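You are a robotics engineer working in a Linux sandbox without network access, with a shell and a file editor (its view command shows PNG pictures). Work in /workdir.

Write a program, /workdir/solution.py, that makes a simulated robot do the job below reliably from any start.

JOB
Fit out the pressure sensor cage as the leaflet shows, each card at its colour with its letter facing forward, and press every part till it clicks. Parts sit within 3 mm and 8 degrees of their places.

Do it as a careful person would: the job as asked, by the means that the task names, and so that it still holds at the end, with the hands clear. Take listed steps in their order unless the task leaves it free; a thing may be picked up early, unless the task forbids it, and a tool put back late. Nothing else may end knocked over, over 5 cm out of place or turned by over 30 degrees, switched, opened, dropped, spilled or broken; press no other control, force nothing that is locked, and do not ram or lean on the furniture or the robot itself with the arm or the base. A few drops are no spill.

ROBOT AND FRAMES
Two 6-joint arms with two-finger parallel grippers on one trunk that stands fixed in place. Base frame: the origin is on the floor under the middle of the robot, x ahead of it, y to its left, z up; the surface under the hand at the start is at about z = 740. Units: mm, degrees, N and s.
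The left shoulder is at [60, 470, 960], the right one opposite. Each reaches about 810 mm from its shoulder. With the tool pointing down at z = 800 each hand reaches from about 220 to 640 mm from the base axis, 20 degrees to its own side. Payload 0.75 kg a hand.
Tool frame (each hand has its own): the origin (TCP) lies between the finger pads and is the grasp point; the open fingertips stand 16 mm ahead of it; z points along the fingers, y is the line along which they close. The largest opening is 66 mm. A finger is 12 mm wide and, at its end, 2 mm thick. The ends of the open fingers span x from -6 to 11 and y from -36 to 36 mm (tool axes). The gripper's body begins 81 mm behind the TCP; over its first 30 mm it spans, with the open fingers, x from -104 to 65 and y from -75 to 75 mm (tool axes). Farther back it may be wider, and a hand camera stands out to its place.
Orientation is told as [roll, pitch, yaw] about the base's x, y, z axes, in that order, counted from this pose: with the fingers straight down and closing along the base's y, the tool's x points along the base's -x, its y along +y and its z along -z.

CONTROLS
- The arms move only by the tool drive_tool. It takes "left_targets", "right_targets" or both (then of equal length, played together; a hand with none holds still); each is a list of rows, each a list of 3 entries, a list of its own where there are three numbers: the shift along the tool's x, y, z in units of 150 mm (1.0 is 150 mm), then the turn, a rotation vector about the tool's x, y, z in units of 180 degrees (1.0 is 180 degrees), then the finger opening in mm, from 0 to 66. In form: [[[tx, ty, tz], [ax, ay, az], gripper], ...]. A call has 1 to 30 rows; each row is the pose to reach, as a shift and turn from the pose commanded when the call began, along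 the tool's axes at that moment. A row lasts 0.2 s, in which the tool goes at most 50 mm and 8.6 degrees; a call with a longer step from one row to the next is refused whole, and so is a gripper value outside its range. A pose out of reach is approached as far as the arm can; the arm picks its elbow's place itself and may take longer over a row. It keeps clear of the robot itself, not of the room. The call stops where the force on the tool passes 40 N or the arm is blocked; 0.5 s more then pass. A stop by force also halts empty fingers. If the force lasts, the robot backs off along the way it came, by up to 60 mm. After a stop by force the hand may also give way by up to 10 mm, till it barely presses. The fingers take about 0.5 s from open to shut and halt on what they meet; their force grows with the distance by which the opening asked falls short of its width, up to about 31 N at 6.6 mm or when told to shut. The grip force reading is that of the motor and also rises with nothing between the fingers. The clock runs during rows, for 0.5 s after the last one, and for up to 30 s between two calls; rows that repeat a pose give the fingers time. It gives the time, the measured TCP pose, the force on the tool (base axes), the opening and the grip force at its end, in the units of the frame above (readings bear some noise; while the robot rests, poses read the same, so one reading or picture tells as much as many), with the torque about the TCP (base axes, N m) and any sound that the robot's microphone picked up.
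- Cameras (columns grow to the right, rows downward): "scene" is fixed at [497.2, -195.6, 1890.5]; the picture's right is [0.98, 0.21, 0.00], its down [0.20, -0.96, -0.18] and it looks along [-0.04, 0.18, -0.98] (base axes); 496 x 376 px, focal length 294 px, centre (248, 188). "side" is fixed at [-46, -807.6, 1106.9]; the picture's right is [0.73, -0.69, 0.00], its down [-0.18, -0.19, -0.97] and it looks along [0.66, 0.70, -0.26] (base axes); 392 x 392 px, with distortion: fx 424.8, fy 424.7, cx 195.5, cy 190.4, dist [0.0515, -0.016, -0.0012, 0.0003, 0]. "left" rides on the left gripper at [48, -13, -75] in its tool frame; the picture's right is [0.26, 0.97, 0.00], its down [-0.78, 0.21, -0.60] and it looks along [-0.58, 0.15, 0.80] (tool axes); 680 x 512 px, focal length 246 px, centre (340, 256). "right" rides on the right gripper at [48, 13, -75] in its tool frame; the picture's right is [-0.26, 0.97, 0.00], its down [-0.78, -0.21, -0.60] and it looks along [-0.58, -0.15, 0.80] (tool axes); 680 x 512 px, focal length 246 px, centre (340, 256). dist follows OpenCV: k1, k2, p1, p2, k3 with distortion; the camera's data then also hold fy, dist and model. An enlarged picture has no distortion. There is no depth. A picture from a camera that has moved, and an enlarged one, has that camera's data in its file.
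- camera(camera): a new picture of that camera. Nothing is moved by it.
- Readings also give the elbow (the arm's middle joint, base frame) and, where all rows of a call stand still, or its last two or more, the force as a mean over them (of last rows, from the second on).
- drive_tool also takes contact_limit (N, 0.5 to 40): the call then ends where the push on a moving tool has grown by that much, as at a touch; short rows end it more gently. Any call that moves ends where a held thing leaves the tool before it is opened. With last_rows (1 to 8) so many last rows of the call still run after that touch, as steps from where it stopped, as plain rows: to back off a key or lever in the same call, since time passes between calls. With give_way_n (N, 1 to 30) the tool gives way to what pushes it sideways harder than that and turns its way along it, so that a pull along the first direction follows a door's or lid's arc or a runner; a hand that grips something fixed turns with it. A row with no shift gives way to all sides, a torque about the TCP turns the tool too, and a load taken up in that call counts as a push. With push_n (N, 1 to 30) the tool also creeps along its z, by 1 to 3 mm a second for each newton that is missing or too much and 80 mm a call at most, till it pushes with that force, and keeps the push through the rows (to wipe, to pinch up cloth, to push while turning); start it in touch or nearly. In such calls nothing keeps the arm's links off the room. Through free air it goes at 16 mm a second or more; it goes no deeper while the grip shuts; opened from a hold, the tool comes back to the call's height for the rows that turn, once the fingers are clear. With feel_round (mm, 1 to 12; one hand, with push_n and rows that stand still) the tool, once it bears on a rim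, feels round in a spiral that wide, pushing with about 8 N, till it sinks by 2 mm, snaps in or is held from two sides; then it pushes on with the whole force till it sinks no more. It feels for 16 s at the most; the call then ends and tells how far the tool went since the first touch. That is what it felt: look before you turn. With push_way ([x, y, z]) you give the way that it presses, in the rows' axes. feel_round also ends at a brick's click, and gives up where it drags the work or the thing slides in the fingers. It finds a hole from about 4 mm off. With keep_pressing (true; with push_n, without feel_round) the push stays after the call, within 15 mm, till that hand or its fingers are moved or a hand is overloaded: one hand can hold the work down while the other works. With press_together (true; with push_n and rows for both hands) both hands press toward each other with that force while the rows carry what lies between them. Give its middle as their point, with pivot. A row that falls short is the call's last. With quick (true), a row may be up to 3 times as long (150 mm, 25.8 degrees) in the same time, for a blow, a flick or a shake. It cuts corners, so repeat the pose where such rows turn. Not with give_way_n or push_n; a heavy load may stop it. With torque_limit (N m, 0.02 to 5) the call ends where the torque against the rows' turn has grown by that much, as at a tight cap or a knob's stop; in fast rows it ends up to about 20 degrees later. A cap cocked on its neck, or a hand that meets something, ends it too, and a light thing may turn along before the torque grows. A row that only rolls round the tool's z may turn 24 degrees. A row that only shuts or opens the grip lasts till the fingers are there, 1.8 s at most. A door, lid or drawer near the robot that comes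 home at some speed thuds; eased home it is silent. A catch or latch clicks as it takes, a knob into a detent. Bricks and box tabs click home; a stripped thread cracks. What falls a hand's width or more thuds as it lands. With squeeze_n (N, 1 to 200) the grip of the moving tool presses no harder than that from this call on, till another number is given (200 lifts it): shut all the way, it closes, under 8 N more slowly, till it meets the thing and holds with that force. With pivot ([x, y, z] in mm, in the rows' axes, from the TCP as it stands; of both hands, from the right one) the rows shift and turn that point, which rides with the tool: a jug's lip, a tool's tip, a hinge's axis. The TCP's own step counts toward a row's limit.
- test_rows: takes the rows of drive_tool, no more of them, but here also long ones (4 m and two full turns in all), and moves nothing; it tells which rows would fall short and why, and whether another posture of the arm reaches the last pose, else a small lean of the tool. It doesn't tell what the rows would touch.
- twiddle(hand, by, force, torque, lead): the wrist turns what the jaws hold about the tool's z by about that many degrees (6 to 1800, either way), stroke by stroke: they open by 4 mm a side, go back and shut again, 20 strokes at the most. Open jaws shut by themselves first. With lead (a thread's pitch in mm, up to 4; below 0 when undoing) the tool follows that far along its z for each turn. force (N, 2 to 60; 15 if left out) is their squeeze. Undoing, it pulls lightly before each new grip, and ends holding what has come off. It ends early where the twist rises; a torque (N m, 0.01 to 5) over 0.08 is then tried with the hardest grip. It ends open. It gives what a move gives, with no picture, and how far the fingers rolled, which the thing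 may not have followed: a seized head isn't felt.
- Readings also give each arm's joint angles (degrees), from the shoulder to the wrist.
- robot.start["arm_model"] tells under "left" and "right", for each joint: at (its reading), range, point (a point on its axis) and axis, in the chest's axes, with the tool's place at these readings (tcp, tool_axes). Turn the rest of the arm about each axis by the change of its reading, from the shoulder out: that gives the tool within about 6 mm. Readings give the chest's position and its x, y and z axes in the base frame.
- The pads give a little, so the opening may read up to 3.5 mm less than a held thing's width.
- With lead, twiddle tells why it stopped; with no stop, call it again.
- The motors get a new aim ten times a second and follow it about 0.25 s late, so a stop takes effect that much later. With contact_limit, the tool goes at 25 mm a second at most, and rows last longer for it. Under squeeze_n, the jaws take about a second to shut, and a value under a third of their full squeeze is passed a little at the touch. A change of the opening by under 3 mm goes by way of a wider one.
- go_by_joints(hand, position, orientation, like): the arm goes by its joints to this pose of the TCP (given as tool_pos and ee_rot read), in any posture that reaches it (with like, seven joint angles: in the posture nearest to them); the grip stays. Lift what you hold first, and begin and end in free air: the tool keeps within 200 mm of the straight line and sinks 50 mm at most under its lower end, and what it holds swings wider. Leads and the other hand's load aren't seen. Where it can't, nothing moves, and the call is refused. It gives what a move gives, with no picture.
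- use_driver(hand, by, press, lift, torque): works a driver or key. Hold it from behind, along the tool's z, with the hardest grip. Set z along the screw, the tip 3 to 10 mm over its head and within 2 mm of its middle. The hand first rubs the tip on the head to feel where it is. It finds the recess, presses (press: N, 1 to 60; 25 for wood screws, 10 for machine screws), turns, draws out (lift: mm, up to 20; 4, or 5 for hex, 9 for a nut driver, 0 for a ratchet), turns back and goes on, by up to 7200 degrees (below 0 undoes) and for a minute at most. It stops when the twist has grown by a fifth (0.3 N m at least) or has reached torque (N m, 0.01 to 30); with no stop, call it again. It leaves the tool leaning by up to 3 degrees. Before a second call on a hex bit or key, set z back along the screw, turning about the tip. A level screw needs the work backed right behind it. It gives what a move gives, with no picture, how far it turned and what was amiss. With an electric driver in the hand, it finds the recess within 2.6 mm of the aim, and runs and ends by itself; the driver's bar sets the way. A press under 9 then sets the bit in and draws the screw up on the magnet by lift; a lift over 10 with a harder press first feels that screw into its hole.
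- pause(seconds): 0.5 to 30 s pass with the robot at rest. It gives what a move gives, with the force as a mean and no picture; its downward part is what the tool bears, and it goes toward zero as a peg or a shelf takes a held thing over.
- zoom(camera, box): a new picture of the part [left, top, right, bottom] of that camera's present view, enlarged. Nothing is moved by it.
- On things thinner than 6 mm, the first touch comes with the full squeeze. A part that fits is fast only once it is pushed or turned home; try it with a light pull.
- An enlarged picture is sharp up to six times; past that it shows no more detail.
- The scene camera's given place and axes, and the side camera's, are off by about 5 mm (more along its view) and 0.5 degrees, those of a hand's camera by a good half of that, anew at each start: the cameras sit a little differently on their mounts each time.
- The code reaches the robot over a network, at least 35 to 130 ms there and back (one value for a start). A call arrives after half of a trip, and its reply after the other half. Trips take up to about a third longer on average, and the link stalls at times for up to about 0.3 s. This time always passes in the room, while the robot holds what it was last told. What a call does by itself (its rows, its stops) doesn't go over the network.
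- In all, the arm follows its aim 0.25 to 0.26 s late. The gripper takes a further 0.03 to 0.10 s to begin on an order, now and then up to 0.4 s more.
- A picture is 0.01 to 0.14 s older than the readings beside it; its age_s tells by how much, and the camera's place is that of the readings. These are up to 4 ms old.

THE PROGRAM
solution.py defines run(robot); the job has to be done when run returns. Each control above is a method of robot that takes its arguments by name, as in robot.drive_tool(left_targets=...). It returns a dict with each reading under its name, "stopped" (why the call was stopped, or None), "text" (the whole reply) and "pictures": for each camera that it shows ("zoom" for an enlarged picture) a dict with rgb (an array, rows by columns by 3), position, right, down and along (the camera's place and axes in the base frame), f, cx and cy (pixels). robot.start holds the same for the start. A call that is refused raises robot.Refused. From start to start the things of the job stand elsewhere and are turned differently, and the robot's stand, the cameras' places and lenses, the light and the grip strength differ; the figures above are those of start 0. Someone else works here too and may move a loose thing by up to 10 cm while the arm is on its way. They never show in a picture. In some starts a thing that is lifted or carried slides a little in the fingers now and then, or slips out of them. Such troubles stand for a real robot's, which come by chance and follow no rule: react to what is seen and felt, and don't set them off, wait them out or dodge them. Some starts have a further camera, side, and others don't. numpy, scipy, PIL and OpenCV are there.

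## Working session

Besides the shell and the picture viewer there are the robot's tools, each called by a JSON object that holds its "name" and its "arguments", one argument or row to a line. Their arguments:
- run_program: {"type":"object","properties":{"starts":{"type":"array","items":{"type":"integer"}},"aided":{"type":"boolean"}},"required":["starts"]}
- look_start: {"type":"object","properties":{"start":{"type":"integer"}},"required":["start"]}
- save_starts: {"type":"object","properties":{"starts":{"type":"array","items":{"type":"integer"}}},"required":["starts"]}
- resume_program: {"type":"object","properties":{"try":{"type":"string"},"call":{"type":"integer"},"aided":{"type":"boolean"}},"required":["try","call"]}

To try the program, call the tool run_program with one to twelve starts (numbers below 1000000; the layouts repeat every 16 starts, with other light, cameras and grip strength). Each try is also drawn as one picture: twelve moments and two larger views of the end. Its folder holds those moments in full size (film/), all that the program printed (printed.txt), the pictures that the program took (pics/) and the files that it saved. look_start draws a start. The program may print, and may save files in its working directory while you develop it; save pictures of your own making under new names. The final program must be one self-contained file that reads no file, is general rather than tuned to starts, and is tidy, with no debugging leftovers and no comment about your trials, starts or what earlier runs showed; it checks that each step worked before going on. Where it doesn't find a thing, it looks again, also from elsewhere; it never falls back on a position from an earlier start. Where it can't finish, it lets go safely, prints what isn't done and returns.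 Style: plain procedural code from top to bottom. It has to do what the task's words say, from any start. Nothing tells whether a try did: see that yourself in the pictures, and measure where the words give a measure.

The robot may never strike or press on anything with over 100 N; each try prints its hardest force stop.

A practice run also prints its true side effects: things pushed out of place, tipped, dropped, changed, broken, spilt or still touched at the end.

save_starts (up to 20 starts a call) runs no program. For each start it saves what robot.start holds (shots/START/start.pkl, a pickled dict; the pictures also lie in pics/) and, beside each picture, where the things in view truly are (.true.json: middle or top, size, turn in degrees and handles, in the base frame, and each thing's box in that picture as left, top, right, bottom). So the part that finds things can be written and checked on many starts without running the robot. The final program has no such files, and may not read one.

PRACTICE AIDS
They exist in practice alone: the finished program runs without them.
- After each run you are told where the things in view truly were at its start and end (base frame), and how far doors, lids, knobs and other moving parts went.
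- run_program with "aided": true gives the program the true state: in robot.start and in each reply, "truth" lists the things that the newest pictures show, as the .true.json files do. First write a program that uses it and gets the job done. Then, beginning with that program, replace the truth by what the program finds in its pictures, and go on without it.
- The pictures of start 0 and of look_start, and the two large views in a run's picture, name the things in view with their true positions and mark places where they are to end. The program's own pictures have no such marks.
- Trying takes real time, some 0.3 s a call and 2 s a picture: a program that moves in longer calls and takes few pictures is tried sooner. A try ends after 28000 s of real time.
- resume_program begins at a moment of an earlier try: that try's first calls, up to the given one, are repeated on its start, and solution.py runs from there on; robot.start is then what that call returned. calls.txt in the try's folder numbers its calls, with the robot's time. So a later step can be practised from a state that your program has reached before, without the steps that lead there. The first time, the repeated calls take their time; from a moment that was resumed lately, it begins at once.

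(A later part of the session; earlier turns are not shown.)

View /workdir/dev/m.png

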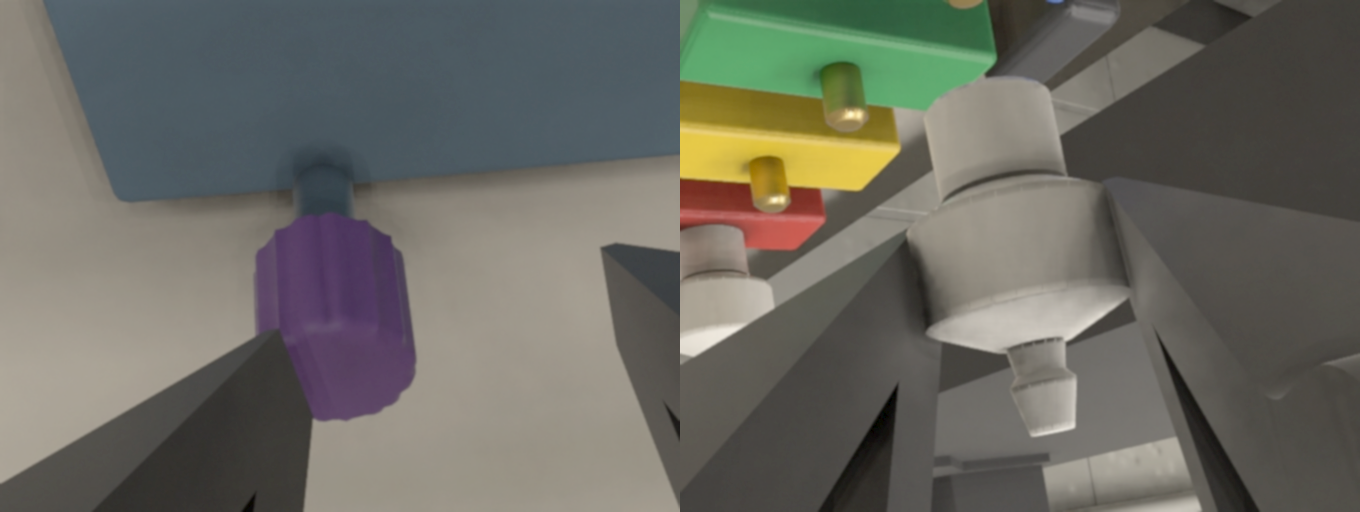

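```bash
cd /workdir && ls -la . src dev && wc -l src/*
```

```text
.:
total 104
drwxr-xr-x  9 agent agent  4096 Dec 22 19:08 .
drwxr-xr-x 22 root  root   4096 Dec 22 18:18 ..
drwxr-xr-x  2 agent agent  4096 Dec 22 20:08 __pycache__
drwxr-xr-x  2 agent agent  4096 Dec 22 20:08 dev
drwxr-xr-x  2 agent agent  4096 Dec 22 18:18 pics
drwxr-xr-x 37 agent agent  4096 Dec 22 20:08 runs
drwxr-xr-x 18 agent agent  4096 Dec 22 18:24 shots
-rw-r--r--  1 agent agent 65006 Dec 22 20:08 solution.py
drwxr-xr-x  2 agent agent  4096 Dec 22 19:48 src
drwxr-xr-x  3 agent agent  4096 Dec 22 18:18 start0

dev:
total 6160
drwxr-xr-x 2 agent agent    4096 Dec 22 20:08 .
drwxr-xr-x 9 agent agent    4096 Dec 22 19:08 ..
-rw-r--r-- 1 agent agent  146692 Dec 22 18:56 armdata.pkl
-rw-r--r-- 1 agent agent    1438 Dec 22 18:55 armdata.py
-rw-r--r-- 1 agent agent    3603 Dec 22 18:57 armfit.py
-rw-r--r-- 1 agent agent    3207 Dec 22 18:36 base0.py
-rwxr-xr-x 1 agent agent     276 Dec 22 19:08 build.sh
-rw-r--r-- 1 agent agent    1039 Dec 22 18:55 cage.pkl
-rw-r--r-- 1 agent agent    2323 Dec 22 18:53 cagefit.py
-rw-r--r-- 1 agent agent    2150 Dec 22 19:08 exp1.py
-rw-r--r-- 1 agent agent    1299 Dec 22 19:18 exp2.py
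-rw-r--r-- 1 agent agent    1149 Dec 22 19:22 exp3.py
-rw-r--r-- 1 agent agent     781 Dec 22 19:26 exp4.py
-rw-r--r-- 1 agent agent    1907 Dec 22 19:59 exp5.py
-rw-r--r-- 1 agent agent    4875 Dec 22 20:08 exp6.py
-rw-r--r-- 1 agent agent    3301 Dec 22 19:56 findtest.py
-rw-r--r-- 1 agent agent    1742 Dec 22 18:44 fing.py
-rw-r--r-- 1 agent agent    4266 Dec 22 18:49 fitfinger.py
-rw-r--r-- 1 agent agent    1834 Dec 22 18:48 lib.py
-rw-r--r-- 1 agent agent    1649 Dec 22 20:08 logs.py
-rw-r--r-- 1 agent agent  490251 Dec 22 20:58 m.png
-rw-r--r-- 1 agent agent 1752820 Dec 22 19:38 m2.png
-rw-r--r-- 1 agent agent     811 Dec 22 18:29 mont.py
-rw-r--r-- 1 agent agent    5445 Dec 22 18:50 mounts.pkl
-rw-r--r-- 1 agent agent     721 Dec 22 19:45 notes.py
-rw-r--r-- 1 agent agent    1525 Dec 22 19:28 ortho.py
-rw-r--r-- 1 agent agent    1825 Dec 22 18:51 parfit.py
-rw-r--r-- 1 agent agent    3469 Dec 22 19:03 partfit.py
-rw-r--r-- 1 agent agent    1708 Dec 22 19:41 plantest.py
-rw-r--r-- 1 agent agent    1277 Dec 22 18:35 rect.py
-rw-r--r-- 1 agent agent 3786617 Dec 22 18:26 scenes.png
-rw-r--r-- 1 agent agent     660 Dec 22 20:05 short.py

src:
total 80
drwxr-xr-x 2 agent agent 4096 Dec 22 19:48 .
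drwxr-xr-x 9 agent agent 4096 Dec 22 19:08 ..
-rw-r--r-- 1 agent agent 1450 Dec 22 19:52 10_geom.py
-rw-r--r-- 1 agent agent 6877 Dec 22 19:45 20_model.py
-rw-r--r-- 1 agent agent 7735 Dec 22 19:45 30_vision.py
-rw-r--r-- 1 agent agent 9074 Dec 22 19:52 40_parts.py
-rw-r--r-- 1 agent agent 7788 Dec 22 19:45 50_arm.py
-rw-r--r-- 1 agent agent 3539 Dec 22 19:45 55_room.py
-rw-r--r-- 1 agent agent 7284 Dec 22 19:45 60_look.py
-rw-r--r-- 1 agent agent 7923 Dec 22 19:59 65_find.py
-rw-r--r-- 1 agent agent 4770 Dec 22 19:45 70_plan.py
-rw-r--r-- 1 agent agent 2042 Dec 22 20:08 80_handle.py
   66 src/10_geom.py
  145 src/20_model.py
  143 src/30_vision.py
  188 src/40_parts.py
  186 src/50_arm.py
   76 src/55_room.py
  152 src/60_look.py
  142 src/65_find.py
   95 src/70_plan.py
   52 src/80_handle.py
 1245 total
```

```bash
cd /workdir && cat src/0* src/10* src/20* src/30*
```

```text
from functools import lru_cache
from itertools import groupby, product
from types import SimpleNamespace

import cv2
import numpy as np
from scipy.optimize import least_squares
from scipy.spatial.transform import Rotation

# ---------------------------------------------------------------- poses
# A pose is a 4 x 4 matrix; lengths are in mm and angles in degrees.

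X, Y, Z = np.eye(3)
DOWN = np.diag([-1.0, 1.0, -1.0])  # tool axes with the fingers straight down
inv = np.linalg.inv
norm = np.linalg.norm


def unit(v):
    v = np.asarray(v, float)
    return v / np.maximum(norm(v, axis=-1, keepdims=True), 1e-9)


def turn(vector):
    return Rotation.from_rotvec(vector, degrees=True).as_matrix()


def turn_of(R):
    return Rotation.from_matrix(R[:3, :3]).as_rotvec(degrees=True)


def pose(p=(0, 0, 0), R=None):
    T = np.eye(4)
    T[:3, 3] = p
    if R is not None:
        T[:3, :3] = R
    return T


def flat_pose(x, y, z, yaw=0.0):
    return pose((x, y, z), turn(Z * yaw))


def yaw_of(T):
    return np.degrees(np.arctan2(T[1, 0], T[0, 0]))


def apply(T, points):
    return np.asarray(points, float) @ T[:3, :3].T + T[:3, 3]


def from_six(d):
    return pose(d[:3], turn(d[3:6]))


def to_six(T):
    return np.r_[T[:3, 3], turn_of(T)]


def angle_between(a, b):
    return np.degrees(np.arccos(np.clip(np.sum(unit(a) * unit(b), -1), -1, 1)))


def wrap(angle, period=360.0):
    return (angle + period / 2) % period - period / 2


# ---------------------------------------------------------------- shape models
# A model holds solids (for hiding) and sample points on its edges (for fitting).
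# Each sample is a row: point, tangent, the two faces' normals, rounding, hue, weight.

PLAIN = np.zeros(3)


def hue_of(rgb):
    v = np.log(np.asarray(rgb, float) + 25)
    return unit(v - v.mean())


def edge_rows(points, tangent, n1, n2, rounding=0.0, hue=PLAIN, weight=1.0):
    count = len(points)
    parts = [points, tangent, n1, n2, [rounding], hue, [weight]]
    return np.hstack([np.broadcast_to(np.asarray(a, float), (count, np.shape(a)[-1])) for a in parts])


def line_rows(a, b, n1, n2, spacing, **look):
    a, b = np.asarray(a, float), np.asarray(b, float)
    count = max(2, int(round(norm(b - a) / spacing)))
    t = (np.arange(count)[:, None] + 0.5) / count
    return edge_rows(a + t * (b - a), unit(b - a), n1, n2, **look)


def ring_rows(x, y, z, radius, up, spacing, flat=False, **look):
    a = np.linspace(0, 2 * np.pi, max(12, int(2 * np.pi * radius / spacing)), endpoint=False)
    out = np.stack([np.cos(a), np.sin(a), 0 * a], 1)
    rounding = look.get("rounding", 0.0)
    points = [x, y, z - up * rounding] + (radius - rounding) * out
    return edge_rows(points, np.cross(Z, out), up * Z, out * (1e-3 if flat else 1), **look)


def new_model(spacing):
    return {"spacing": spacing, "boxes": [], "tubes": [], "rows": [], "marks": []}


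def add_box(model, xs, ys, zs, rounding=0.0, edges=True, **look):
    lo, hi = np.sort(np.array([xs, ys, zs], float), 1).T
    model["boxes"].append((lo, hi, rounding))
    for k in range(3 if edges else 0):
        i, j = (k + 1) % 3, (k + 2) % 3
        for si in (-1, 1):
            for sj in (-1, 1):
                a, b = lo + rounding, hi - rounding
                a[i] = b[i] = b[i] if si > 0 else a[i]
                a[j] = b[j] = b[j] if sj > 0 else a[j]
                n1, n2 = si * np.eye(3)[i], sj * np.eye(3)[j]
                model["rows"].append(line_rows(a, b, n1, n2, model["spacing"], rounding=rounding, **look))


def add_tube(model, x, y, zs, radii, rounding=0.0, **look):
    radii = np.broadcast_to(radii, 2)
    model["tubes"].append((x, y, *zs, *radii, rounding, look))
    for z, radius, up in zip(zs, radii, (-1, 1)):
        model["rows"].append(ring_rows(x, y, z, radius, up, model["spacing"], rounding=rounding, **look))


def add_label(model, centre, u, v, **look):
    """A flat rectangle with half sides u and v that faces along u x v."""
    centre, u, v = (np.asarray(a, float) for a in (centre, u, v))
    face = unit(np.cross(u, v))
    for out, along in ((u, v), (-u, v), (v, u), (-v, u)):
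        ends = centre + out - along, centre + out + along
        model["marks"].append(line_rows(*ends, face, 1e-3 * unit(out), model["spacing"], **look))


def add_spot(model, x, y, z, radius, up=1, **look):
    model["marks"].append(ring_rows(x, y, z, radius, up, model["spacing"], flat=True, **look))


def distances(model, points):
    """How far each point is from the model's solids (below 0 inside them)."""
    nearest = np.full(len(points), np.inf)
    excesses = [np.maximum(lo - points, points - hi) for lo, hi, _ in model["boxes"]]
    for x, y, z0, z1, r0, r1, _, _ in model["tubes"]:
        z = points[:, 2]
        radial = norm(points[:, :2] - (x, y), axis=1) - np.interp(z, (z0, z1), (r0, r1))
        excesses.append(np.c_[radial, np.maximum(z0 - z, z - z1)])
    for excess in excesses:
        nearest = np.minimum(nearest, norm(np.maximum(excess, 0), axis=1) + np.minimum(excess.max(1), 0))
    return nearest


def finish_model(model):
    """Drops the edges that are buried or lie flush with a neighbour."""
    rows = np.vstack(model["rows"])
    n1, n2 = rows[:, 6:9], rows[:, 9:12]
    corner = rows[:, :3] + rows[:, 12:13] * (n1 + n2)
    filled = sum(distances(model, corner + 0.3 * (a * n1 + b * n2)) < 0 for a in (-1, 1) for b in (-1, 1))
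    model["rows"] = np.vstack([rows[(filled <= 1) | (filled == 3)]] + model["marks"])
    model["corners"] = corner
    extremes = np.vstack([corner] + [box[:2] for box in model["boxes"]])
    model["bounds"], model["radius"] = np.array([extremes.min(0), extremes.max(0)]), norm(extremes, axis=1).max()
    return model


def hidden_by(model, points, eye):
    """Which points the model's solids hide from the eye (all in the model's frame)."""
    ray = eye - points
    ray[np.abs(ray) < 1e-9] = 1e-9
    hit = np.zeros(len(points), bool)
    for lo, hi, rounding in model["boxes"]:
        slack = 0.12 + 0.32 * rounding
        a, b = (lo + slack - points) / ray, (hi - slack - points) / ray
        hit |= np.maximum(np.minimum(a, b).max(1), 0) < np.minimum(np.maximum(a, b).min(1), 1)
    for x, y, z0, z1, r0, r1, rounding, _ in model["tubes"]:
        slack = 0.12 + 0.32 * rounding
        a, b = (z0 + slack - points[:, 2]) / ray[:, 2], (z1 - slack - points[:, 2]) / ray[:, 2]
        first, last = np.maximum(np.minimum(a, b), 0), np.minimum(np.maximum(a, b), 1)
        start, way = points[:, :2] - (x, y), ray[:, :2]
        t = np.clip(-np.sum(start * way, 1) / np.sum(way * way, 1), first, last)
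        hit |= (first < last) & (norm(start + t[:, None] * way, axis=1) < min(r0, r1) - slack)
    return hit


def outline(model, eye):
    """The edges that face the eye: points, outward directions, hues and weights."""
    rows = [model["rows"]]
    for x, y, z0, z1, r0, r1, rounding, look in model["tubes"]:
        to_eye = eye[:2] - (x, y)
        slope = (r1 - r0) / (z1 - z0)
        cosine = (r0 + slope * (eye[2] - z0)) / max(norm(to_eye), 1e-6)
        for side in (-1, 1) if abs(cosine) < 0.95 else ():
            a = np.arctan2(to_eye[1], to_eye[0]) + side * np.arccos(cosine)
            out = np.array([np.cos(a), np.sin(a), 0])
            ends = [x, y, z0 + rounding] + r0 * out, [x, y, z1 - rounding] + r1 * out
            rows.append(line_rows(*ends, unit(eye - ends[0]), out, model["spacing"], **look))
    rows = np.vstack(rows)
    points, tangent, n1, n2 = (rows[:, k:k + 3] for k in (0, 3, 6, 9))
    view = unit(eye - points)
    face1, face2 = np.sum(n1 * view, 1), np.sum(n2 * view, 1)
    flat = norm(n2, axis=1) < 0.5
    crease = (np.minimum(face1, face2) > 0.02) & ~flat
    out = unit(np.cross(tangent, view))
    out *= np.where(np.sum(out * np.where(flat[:, None], n2, n1 + n2), 1) < 0, -1, 1)[:, None]
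    points = points + rows[:, 12:13] * np.where(crease[:, None], unit(n1 + n2), out)
    hue = np.where(crease[:, None], 0, rows[:, 13:16])
    weight = rows[:, 16] * np.where(crease, 0.6 / (1 + rows[:, 12]), 1)
    seen = np.where(flat, face1 > 0.15, np.maximum(face1, face2) > 0.05)
    seen &= (np.abs(np.sum(tangent * view, 1)) < 0.97) & (weight > 0)
    seen[seen] = ~hidden_by(model, points[seen] + 0.3 * view[seen], eye)
    return points[seen], out[seen], hue[seen], weight[seen]


# ---------------------------------------------------------------- fitting models to pictures
# A view is a picture with its lens; poses of things are given in the camera's frame here.


def make_view(picture):
    rgb = cv2.GaussianBlur(picture["rgb"].astype(np.float32), (0, 0), 0.8)
    return {"rgb": rgb, "f": picture["f"], "c": np.array([picture["cx"], picture["cy"]]) - 0.5}


def project(view, points):
    return view["c"] + view["f"] * points[..., :2] / np.maximum(points[..., 2:], 1.0)


def visible_edges(view, model, T, others=()):
    """Edge samples of the model at T that show in the view: points (model frame), pixels, normals, hues, weights."""
    points, out, hue, weight = outline(model, inv(T)[:3, 3])
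    in_camera = apply(T, points)
    pixels = project(view, in_camera)
    normals = unit(project(view, apply(T, points + 0.01 * out)) - pixels)
    height, width = view["rgb"].shape[:2]
    seen = np.all((pixels > 4) & (pixels < (width - 5, height - 5)), 1) & (in_camera[:, 2] > 15)
    for other, place in others:
        back = inv(place)
        nearer = in_camera[seen] - 0.5 * unit(in_camera[seen])
        seen[seen] = ~hidden_by(other, apply(back, nearer), back[:3, 3])
    return points[seen], pixels[seen], normals[seen], hue[seen], weight[seen]


def edge_peaks(view, pixels, normals, hue, reach):
    """Offsets (pixels, along the normals) and strengths (0 to 1) of the edges near each sample."""
    steps = np.arange(-reach - 2, reach + 3, dtype=np.float32)
    profile = 0
    for side in (-1.3, 0, 1.3):
        at = pixels[:, None] + steps[:, None] * normals[:, None] + side * (normals[:, None, ::-1] * (1, -1))
        profile = profile + cv2.remap(view["rgb"], at.astype(np.float32), None, cv2.INTER_LINEAR,
                                      borderMode=cv2.BORDER_REPLICATE) / 3
    outer, inner = profile[:, 2:], profile[:, :-2]
    change = (inner - outer) / (0.5 * (inner + outer) + 25)
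    tinted = norm(hue, axis=1)[:, None] > 0
    strength = np.where(tinted, 1.5 * np.einsum("nlc,nc->nl", change, hue), norm(change, axis=2) / 1.7)
    sharp = norm(inner - outer, axis=2)
    before, middle, after = sharp[:, :-2], sharp[:, 1:-1], sharp[:, 2:]
    peak = (middle >= before) & (middle > after)
    offsets = steps[2:-2] + np.where(peak, 0.5 * (before - after) / np.minimum(before - 2 * middle + after, -1e-6), 0)
    strength = np.maximum(strength[:, 1:-1] - 0.008, 0) * peak
    return offsets, strength / (strength + 0.06)


def pixel_jacobian(view, T, points, normals):
    """How each sample moves along its normal for a small shift and turn in the model's frame."""
    p = apply(T, points)
    along = view["f"] / p[:, 2:] * np.c_[normals, -np.sum(normals * p[:, :2], 1) / p[:, 2]] @ T[:3, :3]
    return np.c_[along, np.radians(np.cross(points, along))]


def fit_pose(views, model, T, prior, spread, reach, others=()):
    """Pulls the model's edges onto the pictures' edges, from reach (mm) away at the most.

    The pose is held near the prior by its covariance (spread). Gives the pose, the information
    matrix of the pictures alone, the share of edges that were found and their number.
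    """
    stiffness = inv(spread)
    information, share, count = np.zeros((6, 6)), 0.0, 0
    for stage in (1.0, 0.45, 0.2, 0.0):
        samples = []
        for view in views:
            points, pixels, normals, hue, weight = visible_edges(view, model, T, others)
            if len(points) > 5:
                scale = view["f"] / np.median(apply(T, points)[:, 2])
                finest = max(0.8, 0.16 * scale)
                width = max(finest, 0.5 * stage * reach * scale)
                peaks = edge_peaks(view, pixels, normals, hue, int(2.5 * width) + 2)
                samples.append((view, points, pixels, normals, weight, peaks, width, finest, scale))
        if not samples:
            return T, np.zeros((6, 6)), 0.0, 0
        for shrink in (1.0, 1.0, 0.8, 0.65, 0.5):
            information, pull, found, total, count = np.zeros((6, 6)), np.zeros(6), 0.0, 0.0, 0
            for view, points, pixels, normals, weight, (offsets, strength), width, finest, scale in samples:
                now = np.sum((project(view, apply(T, points)) - pixels) * normals, 1)
                sigma = max(finest, width * shrink)
                gaps = offsets - now[:, None]
                likely = strength * np.exp(-0.5 * (gaps / sigma) ** 2)
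                mass = likely.sum(1)
                gap = np.sum(likely * gaps, 1) / (mass + 1e-9)
                trust = weight * mass / (mass + 0.25) / (6 * max(sigma, 0.25 * scale) ** 2)
                J = pixel_jacobian(view, T, points, normals)
                information += J.T @ (trust[:, None] * J)
                pull += J.T @ (trust * gap)
                found += weight @ np.minimum(likely.max(1) / 0.3, 1)
                total += weight.sum()
                count += len(points)
            share = found / total
            step = np.linalg.solve(information + stiffness, pull - stiffness @ to_six(inv(prior) @ T))
            T = T @ from_six(step)
    return T, information, share, count


def response_maps(view, hues, shrink):
    """Edge strength for each hue and each of 16 directions, on a reduced picture."""
    small = cv2.resize(view["rgb"], None, fx=1 / shrink, fy=1 / shrink, interpolation=cv2.INTER_AREA)
    logs = np.log(small + 25)
    gx, gy = (cv2.Sobel(logs, cv2.CV_32F, *d, scale=0.25) for d in ((1, 0), (0, 1)))
    maps = {}
    for key, hue in enumerate(hues):
        a, b = (1.5 * g @ hue.astype(np.float32) if hue.any() else g.mean(2) for g in (gx, gy))
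        size = np.hypot(a, b) + 1e-6
        for k in range(16):
            along = -(a * np.float32(np.cos(k * np.pi / 8)) + b * np.float32(np.sin(k * np.pi / 8))) / size
            along = np.maximum(along, 0) if hue.any() else np.abs(along)
            value = along ** 6 * size / (size + 0.08)
            maps[key, k] = cv2.GaussianBlur(cv2.dilate(value, np.ones((2, 2), np.uint8)), (3, 3), 0.7)
    return maps


def search_pose(view, model, guesses, span, others=(), grain=1.0, best=1):
    """Slides each guess across the picture by up to span (mm); gives the best (score, pose) pairs."""
    centre = model["rows"][:, :3].mean(0)
    scale = view["f"] / max(apply(guesses[0], centre)[2], 20)
    shrink = max(1.0, grain * scale)
    reach = int(span * scale / shrink) + 1
    hues = np.unique(np.vstack([PLAIN, model["rows"][:, 13:16]]), axis=0)
    maps = {key: np.pad(m, reach + 1, constant_values=0.1) for key, m in response_maps(view, hues, shrink).items()}
    away = np.hypot(*np.mgrid[-reach:reach + 1, -reach:reach + 1]) / reach
    results = []
    for T in guesses:
        _, pixels, normals, hue, weight = visible_edges(view, model, T, others)
        if len(pixels) < 8:
            continue
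        chosen = slice(None, None, len(pixels) // 400 + 1)
        cells = ((pixels[chosen] + 0.5) / shrink).astype(int) + 1
        bins = np.round(np.arctan2(normals[chosen, 1], normals[chosen, 0]) * 8 / np.pi).astype(int) % 16
        keys = np.argmin(norm(hue[chosen, None] - hues, axis=2), 1)
        score = np.zeros(away.shape, np.float32)
        for (u, v), k, key, w in zip(cells, bins, keys, weight[chosen]):
            score += np.float32(w) * maps[key, k][v:v + 2 * reach + 1, u:u + 2 * reach + 1]
        score *= (1 - 0.1 * away ** 2) / weight[chosen].sum()
        row, column = np.unravel_index(score.argmax(), score.shape)
        middle = apply(T, centre)
        moved = middle + np.array([column - reach, row - reach, 0]) * shrink * middle[2] / view["f"]
        results.append((float(score.max()), pose(moved - middle) @ T))
    return sorted(results, key=lambda pair: -pair[0])[:best]
cat: 'src/0*': No such file or directory
```

```bash
cd /workdir && cat src/40* src/50* src/55*
```

```text
# ---------------------------------------------------------------- the things of the job

RGB = {"red": (190, 40, 35), "yellow": (220, 180, 25), "green": (35, 140, 65), "blue": (30, 70, 185),
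       "orange": (215, 95, 30), "purple": (105, 50, 150), "board": (70, 105, 140), "brass": (170, 130, 55)}
SHADE = {"red": (129, 35, 32), "yellow": (163, 136, 31), "green": (33, 94, 52), "blue": (33, 62, 138),
         "orange": (180, 92, 45), "purple": (92, 58, 135), "board": (66, 88, 114), "black": (34, 36, 40),
         "white": (195, 199, 207), "grey": (100, 107, 122)}
HUE = {name: hue_of(rgb) for name, rgb in RGB.items()}
DARK, BRIGHT = -np.ones(3) / 2.6, np.ones(3) / 2.6


@lru_cache(maxsize=None)
def finger_model(opening):
    """Both fingers in the tool frame, as stacked boxes that hide what lies behind them."""
    model = new_model(2.0)
    for side in (-1, 1):
        def across(*ys):
            return side * (opening / 2 + np.array(ys))
        for z in np.arange(16.0, -58, -5.3):
            back = 20.5 - z
            add_box(model, (-2 - 0.365 * back, 9 + 0.2 * back), across(0.1 * back - 0.9, min(2.4 + 0.445 * back, 27)),
                    (z - 5.6, z), edges=False)
        add_box(model, (10, 25), across(4.5, 27), (-59, -38), edges=False)
        add_box(model, (10, 28.5), across(5, 27), (-57, -44), edges=False)
        add_box(model, (-22, 22), across(5, 28), (-80, -57), edges=False)
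    return model


# The cage's frame: on the table under the plate's middle, x toward its back, y to the left.
SLOT_X, PLATE_TOP, RACK_TOP = 7.3, 14.0, 34.8
SLOT_Y = {"red": 70.05, "yellow": 37.05, "green": 4.0, "blue": -29.0, "black": -66.05}
PIN_X, PIN_Y, COLLAR_TOP, PIN_TOP = -16.9, 93.0, 39.8, 51.5
SOCKET_Y, SOCKET_TOP, HOLDER_TOP = 120.2, 25.7, 31.3
CARD_TOP, NIPPLE_X, BOARD_TOP = 66.0, 12.0, 8.0


def cage_model():
    model = new_model(3.5)
    add_box(model, (-55.2, 55.2), (-140, 140), (0.5, PLATE_TOP), rounding=1.4)
    rack = (PLATE_TOP, RACK_TOP)
    add_box(model, (-33, -27.5), (-100, 100), rack)
    add_box(model, (42.4, 48.1), (-100, 100), rack)
    ends = [100]
    for name, y in SLOT_Y.items():
        half = 13.75 if name == "black" else 9.75
        ends += [y + half, y - half]
        add_label(model, (-44.3, y, PLATE_TOP + 0.1), 8.15 * X, (half + 1.1) * Y, hue=HUE.get(name, DARK), weight=1.5)
        for side in (-1, 1):
            strip = [(x, y + 4 * side, PLATE_TOP + 0.1) for x in (-16, 30)]
            model["marks"].append(line_rows(*strip, Z, 1e-3 * side * Y, 3.5, hue=DARK, weight=0.5))
    for wall in np.reshape(ends + [-100], (6, 2)):
        add_box(model, (-27.5, 42.4), wall, rack)
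    socket = (PLATE_TOP, SOCKET_TOP)
    for side in (-1, 1):
        add_box(model, SLOT_X + side * np.array([16.9, 21.1]), (SOCKET_Y - 13, SOCKET_Y + 13), socket)
        add_box(model, (SLOT_X - 16.9, SLOT_X + 16.9), SOCKET_Y + side * np.array([8.75, 13]), socket)
        add_tube(model, PIN_X, side * PIN_Y, (RACK_TOP, COLLAR_TOP), 5.7, weight=0.6)
        add_tube(model, PIN_X, side * PIN_Y, (COLLAR_TOP, PIN_TOP - 0.6), 3.0, rounding=1.0, weight=0.6)
    add_tube(model, SLOT_X, -SOCKET_Y, (PLATE_TOP, HOLDER_TOP), 10.35, hue=DARK)
    add_spot(model, SLOT_X, -SOCKET_Y, HOLDER_TOP + 0.1, 4.6, hue=DARK)
    return finish_model(model)


def board_model(side):
    """The left board (side 1) has rails for the cards, the right one pegs and a block."""
    model = new_model(5.0)
    add_box(model, (-120, 120), (-130, 130), (0, BOARD_TOP), rounding=1.0, hue=HUE["board"])
    add_label(model, (-110.5, 0, BOARD_TOP + 0.1), 6.2 * X, 55 * Y, weight=0.5)
    if side > 0:
        for y in (113, 87, 63, 37, 13, -13, -37, -63, -85, -119):
            add_box(model, (-14, 34), (y - 2, y + 2), (BOARD_TOP, 20), edges=False)
    else:
        add_box(model, (-77, -53), (-67, -43), (BOARD_TOP, 26), edges=False)
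        for y in (90, 30, -30, -90):
            add_box(model, (2.5, 7.5), (y - 2.5, y + 2.5), (BOARD_TOP, 15), edges=False)
    return finish_model(model)


# The parts' frames: at the middle of the foot, with the axes that they have in the cage.


def card_model(colour):
    model = new_model(2.0)
    half, look = (13, {"hue": DARK, "rounding": 2.2}) if colour == "black" else (9, {"hue": HUE[colour], "rounding": 1.7})
    add_box(model, (-34, 34), (-half, half), (0, 26), **look)
    add_box(model, (-10, 34), (-half, half), (18, CARD_TOP), **look)
    add_label(model, (-10.1, 0, 51), 10 * Z, 7 * Y, hue=BRIGHT)
    if colour == "black":
        add_spot(model, 2, 0, CARD_TOP + 0.3, 2, hue=HUE["green"])
        add_spot(model, 12, 0, CARD_TOP + 0.3, 2, hue=HUE["orange"])
    else:
        add_tube(model, NIPPLE_X, 0, (CARD_TOP, CARD_TOP + 8), 3, rounding=0.7)
    return finish_model(model)


def bar_model():
    model = new_model(3.0)
    add_box(model, (-7, 7), (-104, 104), (0, 8.2))
    add_box(model, (-5.8, 5.8), (-12.7, 12.7), (7.2, 33.5), rounding=2.3, hue=DARK, weight=2.0)
    for side in (-1, 1):
        add_spot(model, 0, side * PIN_Y, 8.25, 3.65)
    return finish_model(model)


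@lru_cache(maxsize=None)
def filter_model():
    model = new_model(1.2)
    add_tube(model, 0, 0, (0, 12), 6.5)
    add_tube(model, 0, 0, (12, 21), 10.5, rounding=0.6)
    add_tube(model, 0, 0, (21, 26), 2.8, weight=0.6)
    add_tube(model, 0, 0, (26, 33.5), (3.55, 2.3), weight=0.6)
    return finish_model(model)


def terminal_model():
    model = new_model(1.5)
    add_box(model, (-16, 16), (-8, 8), (0, 35.7), rounding=1.6, hue=HUE["orange"])
    for x in (-9.5, 0, 9.5):
        add_spot(model, x, 0, 36.15, 3, hue=-HUE["orange"])
    return finish_model(model)


def fuse_model():
    model = new_model(1.2)
    add_tube(model, 0, 0, (0, 16), 4)
    add_tube(model, 0, 0, (16, 34), 9.5, rounding=1.5, hue=HUE["purple"])
    return finish_model(model)


def platform_model():
    model = new_model(200.0)
    add_box(model, (-300, 178), (-620, 620), (700, 838))
    return finish_model(model)


def tip_model():
    """The outlines of the wide open fingers' tips, as the hand's camera sees them."""
    model = new_model(1.5)
    front, edge, rear = np.array([(8.52, 33, 15.39), (8.32, 34.79, 15.39), (-1.33, 32.83, 14.96)])
    heel, knuckle, middle = np.array([(-23.19, 38.96, -45), (15.83, 51.58, -22.4), (0, 41, -12)])
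    for side in (-1, 1):
        for a, b in ((front, rear), (rear, heel), (edge, knuckle), (edge, front)):
            a, b, inner = np.array([a, b, middle]) * (1, side, 1)
            face = unit(np.array([48, 0, -75]) - a)
            out = unit(np.cross(b - a, face))
            out *= np.sign(out @ (a - inner))
            model["rows"].append(line_rows(a, b, face, 1e-3 * out, np.sqrt(norm(b - a) / 3), hue=DARK))
    return finish_model(model)


def new_thing(name, model, colour, **more):
    """The colour is what its biggest patch looks like beside a table of grey 140."""
    usual = {"pose": None, "seated": False, "side": 0, "turns": [0], "rests": [np.eye(4)]}
    return SimpleNamespace(name=name, model=model, colour=np.array(SHADE[colour]), **{**usual, **more})


def new_part(name, model, colour, seat, depth, grips, rests, turns=(0,)):
    """A part goes depth mm into its seat (cage frame) and looks the same after each of its turns.

    A grip is the point between the pads, the closing axis, the width and a cost.
    A rest is a turn from upright in which the part can lie.
    """
    rests = [pose(R=turn(v)) for v in [0 * Z] + rests]
    rests = [pose(-Z * apply(T, model["corners"])[:, 2].min()) @ T for T in rests]
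    return new_thing(name, model, colour, seat=flat_pose(*seat), depth=depth, grips=grips, rests=rests, turns=list(turns))


def new_parts():
    """The parts in the leaflet's order."""
    parts, round_part = [], range(0, 360, 15)
    for colour, y in SLOT_Y.items():
        grips = [((8, 0, 58), Y, 26 if colour == "black" else 18, 0), ((12, 0, 56), X, 44, 12)]
        parts.append(new_part(colour + " card", card_model(colour), colour, (SLOT_X, y, PLATE_TOP),
                              RACK_TOP - PLATE_TOP, grips, [90 * X, -90 * X, 90 * Y]))
    grips = [((0, 0, 23), Y, 25.4, 0), ((0, 0, 23), X, 11.6, 6)]
    parts.append(new_part("lock bar", bar_model(), "black", (PIN_X, 0, COLLAR_TOP), PIN_TOP - COLLAR_TOP,
                          grips, [92 * Y], (0, 180)))
    for colour in list(SLOT_Y)[:4]:
        seat = SLOT_X + NIPPLE_X, SLOT_Y[colour], PLATE_TOP + CARD_TOP
        parts.append(new_part(f"filter of the {colour} card", filter_model(), "white", seat, 8,
                              [((0, 0, 16.5), Y, 21, 0)], [90 * Y], round_part))
    grips = [((0, 0, 26), Y, 16, 0), ((0, 0, 26), X, 32, 3)]
    parts.append(new_part("terminal block", terminal_model(), "orange", (SLOT_X, SOCKET_Y, PLATE_TOP),
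                          SOCKET_TOP - PLATE_TOP, grips, [90 * X, 90 * Y, 180 * X], (0, 180)))
    parts.append(new_part("fuse carrier", fuse_model(), "purple", (SLOT_X, -SOCKET_Y, HOLDER_TOP - 16), 16,
                          [((0, 0, 26), Y, 19, 0)], [90 * Y, 180 * Y], round_part))
    return parts

# ---------------------------------------------------------------- the arms
# Joint angles here are: heading, shoulder, elbow, forearm roll, wrist pitch, wrist roll.

bot = SimpleNamespace()  # the robot, its last reading, its arms and the things on the table
TABLE = 740.0
FLANGE = np.array([-Z, Y, X]).T
MOUNT = {"left": pose((48, -13, -75), turn((-31.1826, -23.9766, 72.4309))),
         "right": pose((48, 13, -75), turn((-25.6908, -33.3787, 100.7848)))}
LENS = {"f": 246.3, "size": np.array([680, 512])}


def about(axis, angle):
    c, s = np.cos(np.radians(angle)), np.sin(np.radians(angle))
    i, j = (axis + 1) % 3, (axis + 2) % 3
    R = np.eye(3)
    R[i, i], R[i, j], R[j, i], R[j, j] = c, -s, s, c
    return R


def chain(arm, q):
    """The tool's pose at these joint angles, and a point and the direction of each joint's axis."""
    R, p, points, axes = np.eye(3), arm.shoulder, [], []
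    for axis, angle, length in zip((2, 1, 1, 0, 1, 0), q, arm.links):
        points.append(p)
        axes.append(R[:, axis])
        R = R @ about(axis, angle)
        p = p + length * R[:, 0]
    return pose(p, R @ FLANGE), np.array(points), np.array(axes)


def tool_of(arm, q):
    return chain(arm, q)[0]


def joints_of(arm, T):
    _, upper, fore, _, _, hand = arm.links
    d = T[:3, 3] - hand * T[:3, 2] - arm.shoulder
    elbow = np.arccos(np.clip((d @ d - upper ** 2 - fore ** 2) / (2 * upper * fore), -1, 1))
    lift = -np.arcsin(d[2] / norm(d)) - np.arctan2(fore * np.sin(elbow), upper + fore * np.cos(elbow))
    q = np.degrees([np.arctan2(d[1], d[0]), lift, elbow])
    W = (about(2, q[0]) @ about(1, q[1] + q[2])).T @ T[:3, :3] @ FLANGE.T
    wrist = np.arctan2(W[1, 0], -W[2, 0]), np.arccos(np.clip(W[0, 0], -1, 1)), np.arctan2(W[0, 1], W[0, 2])
    return np.r_[q, np.degrees(wrist)]


def jacobian(arm, q, point):
    """Shift of the point (mm) and turn of the tool (degrees) for a degree of each joint."""
    _, points, axes = chain(arm, q)
    return np.c_[np.radians(np.cross(axes, point - points)), axes].T


def new_arm(name, start):
    spec = start["arm_model"][name]
    points = np.array(spec["point"] + [spec["tcp"]])[[1, 3, 5, 7]]
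    upper, fore, hand = norm(np.diff(points, axis=0), axis=1)
    chest = pose(start["chest position"], np.transpose(start["chest axes"]))
    arm = SimpleNamespace(name=name, shoulder=apply(chest, points[0]), links=(0, upper, fore, 0, 0, hand),
                          mount=MOUNT[name], error=np.zeros(18), sights=[], sag=SAG.copy(), slack=np.zeros(6),
                          opening=66.0, held=None, hold=None)
    arm.aim = read_joints(arm)
    return arm


def sensed(arm, key):
    return np.array(bot.reading[f"{arm.name}_{key}"])


def gap_of(arm):
    return float(sensed(arm, "gripper_width"))


def read_joints(arm):
    R = Rotation.from_euler("xyz", sensed(arm, "ee_rot"), degrees=True).as_matrix() @ DOWN
    return joints_of(arm, pose(sensed(arm, "tool_pos"), R))


def true_tool(arm, q, error=None):
    """Where the tool really is at these readings; the error holds joint, shoulder and tool offsets."""
    joints, base, tool = np.reshape(arm.error if error is None else error, (3, 6))
    return pose(arm.shoulder) @ from_six(base) @ pose(-arm.shoulder) @ tool_of(arm, q + joints) @ from_six(tool)


def joints_for(arm, T):
    joints, base, tool = arm.error.reshape(3, 6)
    back = pose(arm.shoulder) @ inv(from_six(base)) @ pose(-arm.shoulder)
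    return joints_of(arm, back @ T @ inv(from_six(tool))) - joints


def tool_pose(arm):
    return true_tool(arm, read_joints(arm))


# ---------------------------------------------------------------- moving
# A joint's aim leads the joint by its sag, which is learnt, and by the slack taken up in its dead band.

PLAY = np.array([0.24, 0.6, 0.2, 0.08, 0.12, 0.18])  # half of each dead band
SAG = np.array([0.0, -0.6, -0.2, 0.0, 0.0, 0.0])
STIFFNESS = np.array([1.0, 4.0, 2.6, 1.0, 1.15, 0.2])  # N m for a degree


def drive(arm, aims, free=True, **options):
    """Runs the joints' aims as rows and tells whether all of them ran.

    With free, nothing holds the hand back, so that the sag can be read from where it ends.
    """
    path = [arm.aim]
    for aim in aims:
        step = to_six(inv(tool_of(arm, path[-1])) @ tool_of(arm, aim))
        path += list(np.linspace(path[-1], aim, 2 + int(max(norm(step[:3]) / 44, norm(step[3:]) / 7.5)))[1:])
    while len(path) > 1:
        start = inv(tool_of(arm, path[0]))
        steps = np.array([to_six(start @ tool_of(arm, q)) for q in path[1:31]])
        count = int(np.sum(np.cumprod(norm(steps[:, 3:], axis=1) < 160)))
        rows = [[list(d[:3] / 150), list(d[3:] / 180), float(arm.opening)] for d in steps[:count]]
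        bot.reading = bot.robot.drive_tool(**{arm.name + "_targets": rows}, **options)
        if bot.reading["stopped"] or "out of reach" in bot.reading["text"]:
            arm.aim, arm.slack = read_joints(arm) + arm.sag, np.zeros(6)
            return False
        for change in np.diff(path[:count + 1], axis=0):
            arm.slack = np.clip(arm.slack + change, -PLAY, PLAY)
        path = path[count:]
        arm.aim = path[0]
    if free:
        arm.sag += 0.8 * (arm.aim - read_joints(arm) - arm.slack - arm.sag)
    return True


def aim_for(arm, q, change):
    return q + arm.sag + np.clip(change / 0.08, -1, 1) * PLAY


def between(arm, q, goal, part):
    """Joint angles on the way from q to the goal, with the tool on a straight line."""
    start, end = tool_of(arm, q)[:3, 3], tool_of(arm, goal)[:3, 3]
    return joints_of(arm, pose(start + part * (end - start), tool_of(arm, q + part * (goal - q))[:3, :3]))


def move(arm, *poses, speed=190, rest=1, **options):
    """Takes the tool through the poses in straight lines (speed in mm a second)."""
    aims, q = [], read_joints(arm)
    for T in poses:
        goal = joints_for(arm, T)
        length = norm(tool_of(arm, goal)[:3, 3] - tool_of(arm, q)[:3, 3])
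        count = int(max(length / (0.2 * speed), np.abs(goal - q).max() / 6.5)) + 1
        way = [q] + [between(arm, q, goal, k / count) for k in range(1, count)] + [goal]
        aims += [aim_for(arm, b, b - a) for a, b in zip(way, way[1:])]
        q = goal
    return drive(arm, aims + aims[-1:] * rest, **options)


def nudge(arm, T, point, **options):
    """One small step toward the pose, most exact at the point (tool frame)."""
    q, now = read_joints(arm), tool_pose(arm)
    miss = np.r_[apply(T, point) - apply(now, point), turn_of(T @ inv(now))]
    weight = np.array([6, 6, 2.5, 2, 2, 3])
    J = jacobian(arm, q + arm.error[:6], apply(now, point)) * weight[:, None]
    change = np.linalg.solve(J.T @ J + np.diag([3, 3, 3, 1, 1, 1]), J.T @ (miss * weight))
    return drive(arm, [aim_for(arm, q + change, change)], **options)


def miss_of(arm, T, point):
    return apply(tool_pose(arm), point) - apply(T, point)


def settle(arm, T, point, across, height=1.5, tries=6):
    """Nudges till the point is within so many mm of where the pose puts it, across and in height."""
    for _ in range(tries):
        miss = miss_of(arm, T, point)
        if norm(miss[:2]) < across and abs(miss[2]) < height and norm(turn_of(T @ inv(tool_pose(arm)))) < 1.0:
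            return True
        if not nudge(arm, T, point):
            break
    return False


def set_opening(arm, opening, rows=2, **options):
    arm.opening = opening
    return drive(arm, [arm.aim] * rows, free=False, **options)


def push(arm, point, force):
    """Leans on the point (tool frame) with a force (N, base axes), each joint by its share."""
    q = read_joints(arm)
    torque = np.degrees(jacobian(arm, q, apply(tool_of(arm, q), point))[:3].T @ force) / 1000
    return drive(arm, [aim_for(arm, q + torque / STIFFNESS, torque)] * 2, free=False)


# ---------------------------------------------------------------- room for the hand

PLATFORM = platform_model()
SPAN = 596.0  # the farthest that the wrist is sent from the shoulder


@lru_cache(maxsize=None)
def hand_points(opening):
    """Points on the fingers, the gripper's body and its camera, in the tool frame."""
    points = []
    for back in np.r_[0:36:3.0, 36:98:7.0]:
        for x in np.linspace(-2.5 - 0.365 * min(back, 60), 9 + 0.22 * back, 4 + int(back / 12)):
            for y in (0.04 * back, min(2 + 0.445 * back, 28)):
                points += [(x, side * (opening / 2 + y), 16 - back) for side in (-1, 1)]
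    for xs, ys, zs in (((-104, -30), (-45, 45), (-111, -81)), ((-30, 65), (-75, 75), (-111, -81)),
                       ((30, 66), (-32, 32), (-81, -66))):
        for x in np.linspace(*xs, 7):
            points += [(x, y, z) for y in np.linspace(*ys, 9) for z in zs]
    return np.array(points)


def gap_to_things(points, ignored=()):
    """The least distance of the points from the things and from the robot's stand, up to 40 mm."""
    least, low, high = 40.0, points.min(0), points.max(0)
    solids = [(t.model, t.pose) for t in bot.things if t.pose is not None and not any(t is i for i in ignored)]
    for model, T in solids + [(PLATFORM, np.eye(4))]:
        if norm(np.clip(T[:3, 3], low, high) - T[:3, 3]) < model["radius"] + least:
            local = (points - T[:3, 3]) @ T[:3, :3]
            near = local[np.all((local > model["bounds"][0] - least) & (local < model["bounds"][1] + least), 1)]
            least = min(least, distances(model, near).min()) if len(near) else least
    return least


def room_for(points, ignored=()):
    return min(points[:, 2].min() - TABLE, gap_to_things(points, ignored))


def carried_points(arm):
    """The hand's points and those of what it holds."""
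    if arm.held is None:
        return hand_points(round(max(arm.opening, gap_of(arm))))
    return np.vstack([hand_points(round(gap_of(arm))),
                      apply(arm.hold, arm.held.model["corners"][::2])])


def span_of(arm, T):
    return norm(T[..., :3, 3] - arm.links[5] * T[..., :3, 2] - arm.shoulder, axis=-1)


def within_reach(arm, T):
    """Pulls the pose in toward the shoulder where the arm is too short for it."""
    wrist = T[:3, 3] - arm.links[5] * T[:3, 2] - arm.shoulder
    return pose(-unit(wrist) * max(0, norm(wrist) - SPAN)) @ T


def travel(arm, T, **options):
    """Goes to the pose by the lowest arch that keeps the hand and its load clear of everything."""
    points, now = carried_points(arm), tool_pose(arm)
    lowest = [apply(end, points)[:, 2].min() for end in (now, T)]
    for level in TABLE + np.array([0, 25, 45, 65, 90, 115, 140, 170, 210]):
        ends = [pose(Z * max(0, level - low)) @ end for end, low in zip((now, T), lowest)]
        ends = [within_reach(arm, end) if level > low else end for end, low in zip(ends, lowest)]
        q, goal = (joints_for(arm, end) for end in ends)
        count = 2 + int(norm(ends[0][:3, 3] - ends[1][:3, 3]) / 18 + np.abs(goal - q).max() / 8)
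        way = (true_tool(arm, between(arm, q, goal, part)) for part in np.linspace(0, 1, count))
        if all(room_for(apply(place, points), [arm.held]) > 16 for place in way):
            break
    return move(arm, *[end for end, low in zip(ends, lowest) if level > low], T, **options)


def park(arm):
    home = pose(arm.shoulder * (0, 1.1, 0) + (220, 0, 980), DOWN)
    if norm(tool_pose(arm)[:3, 3] - home[:3, 3]) > 40:
        travel(arm, home, rest=0)
```

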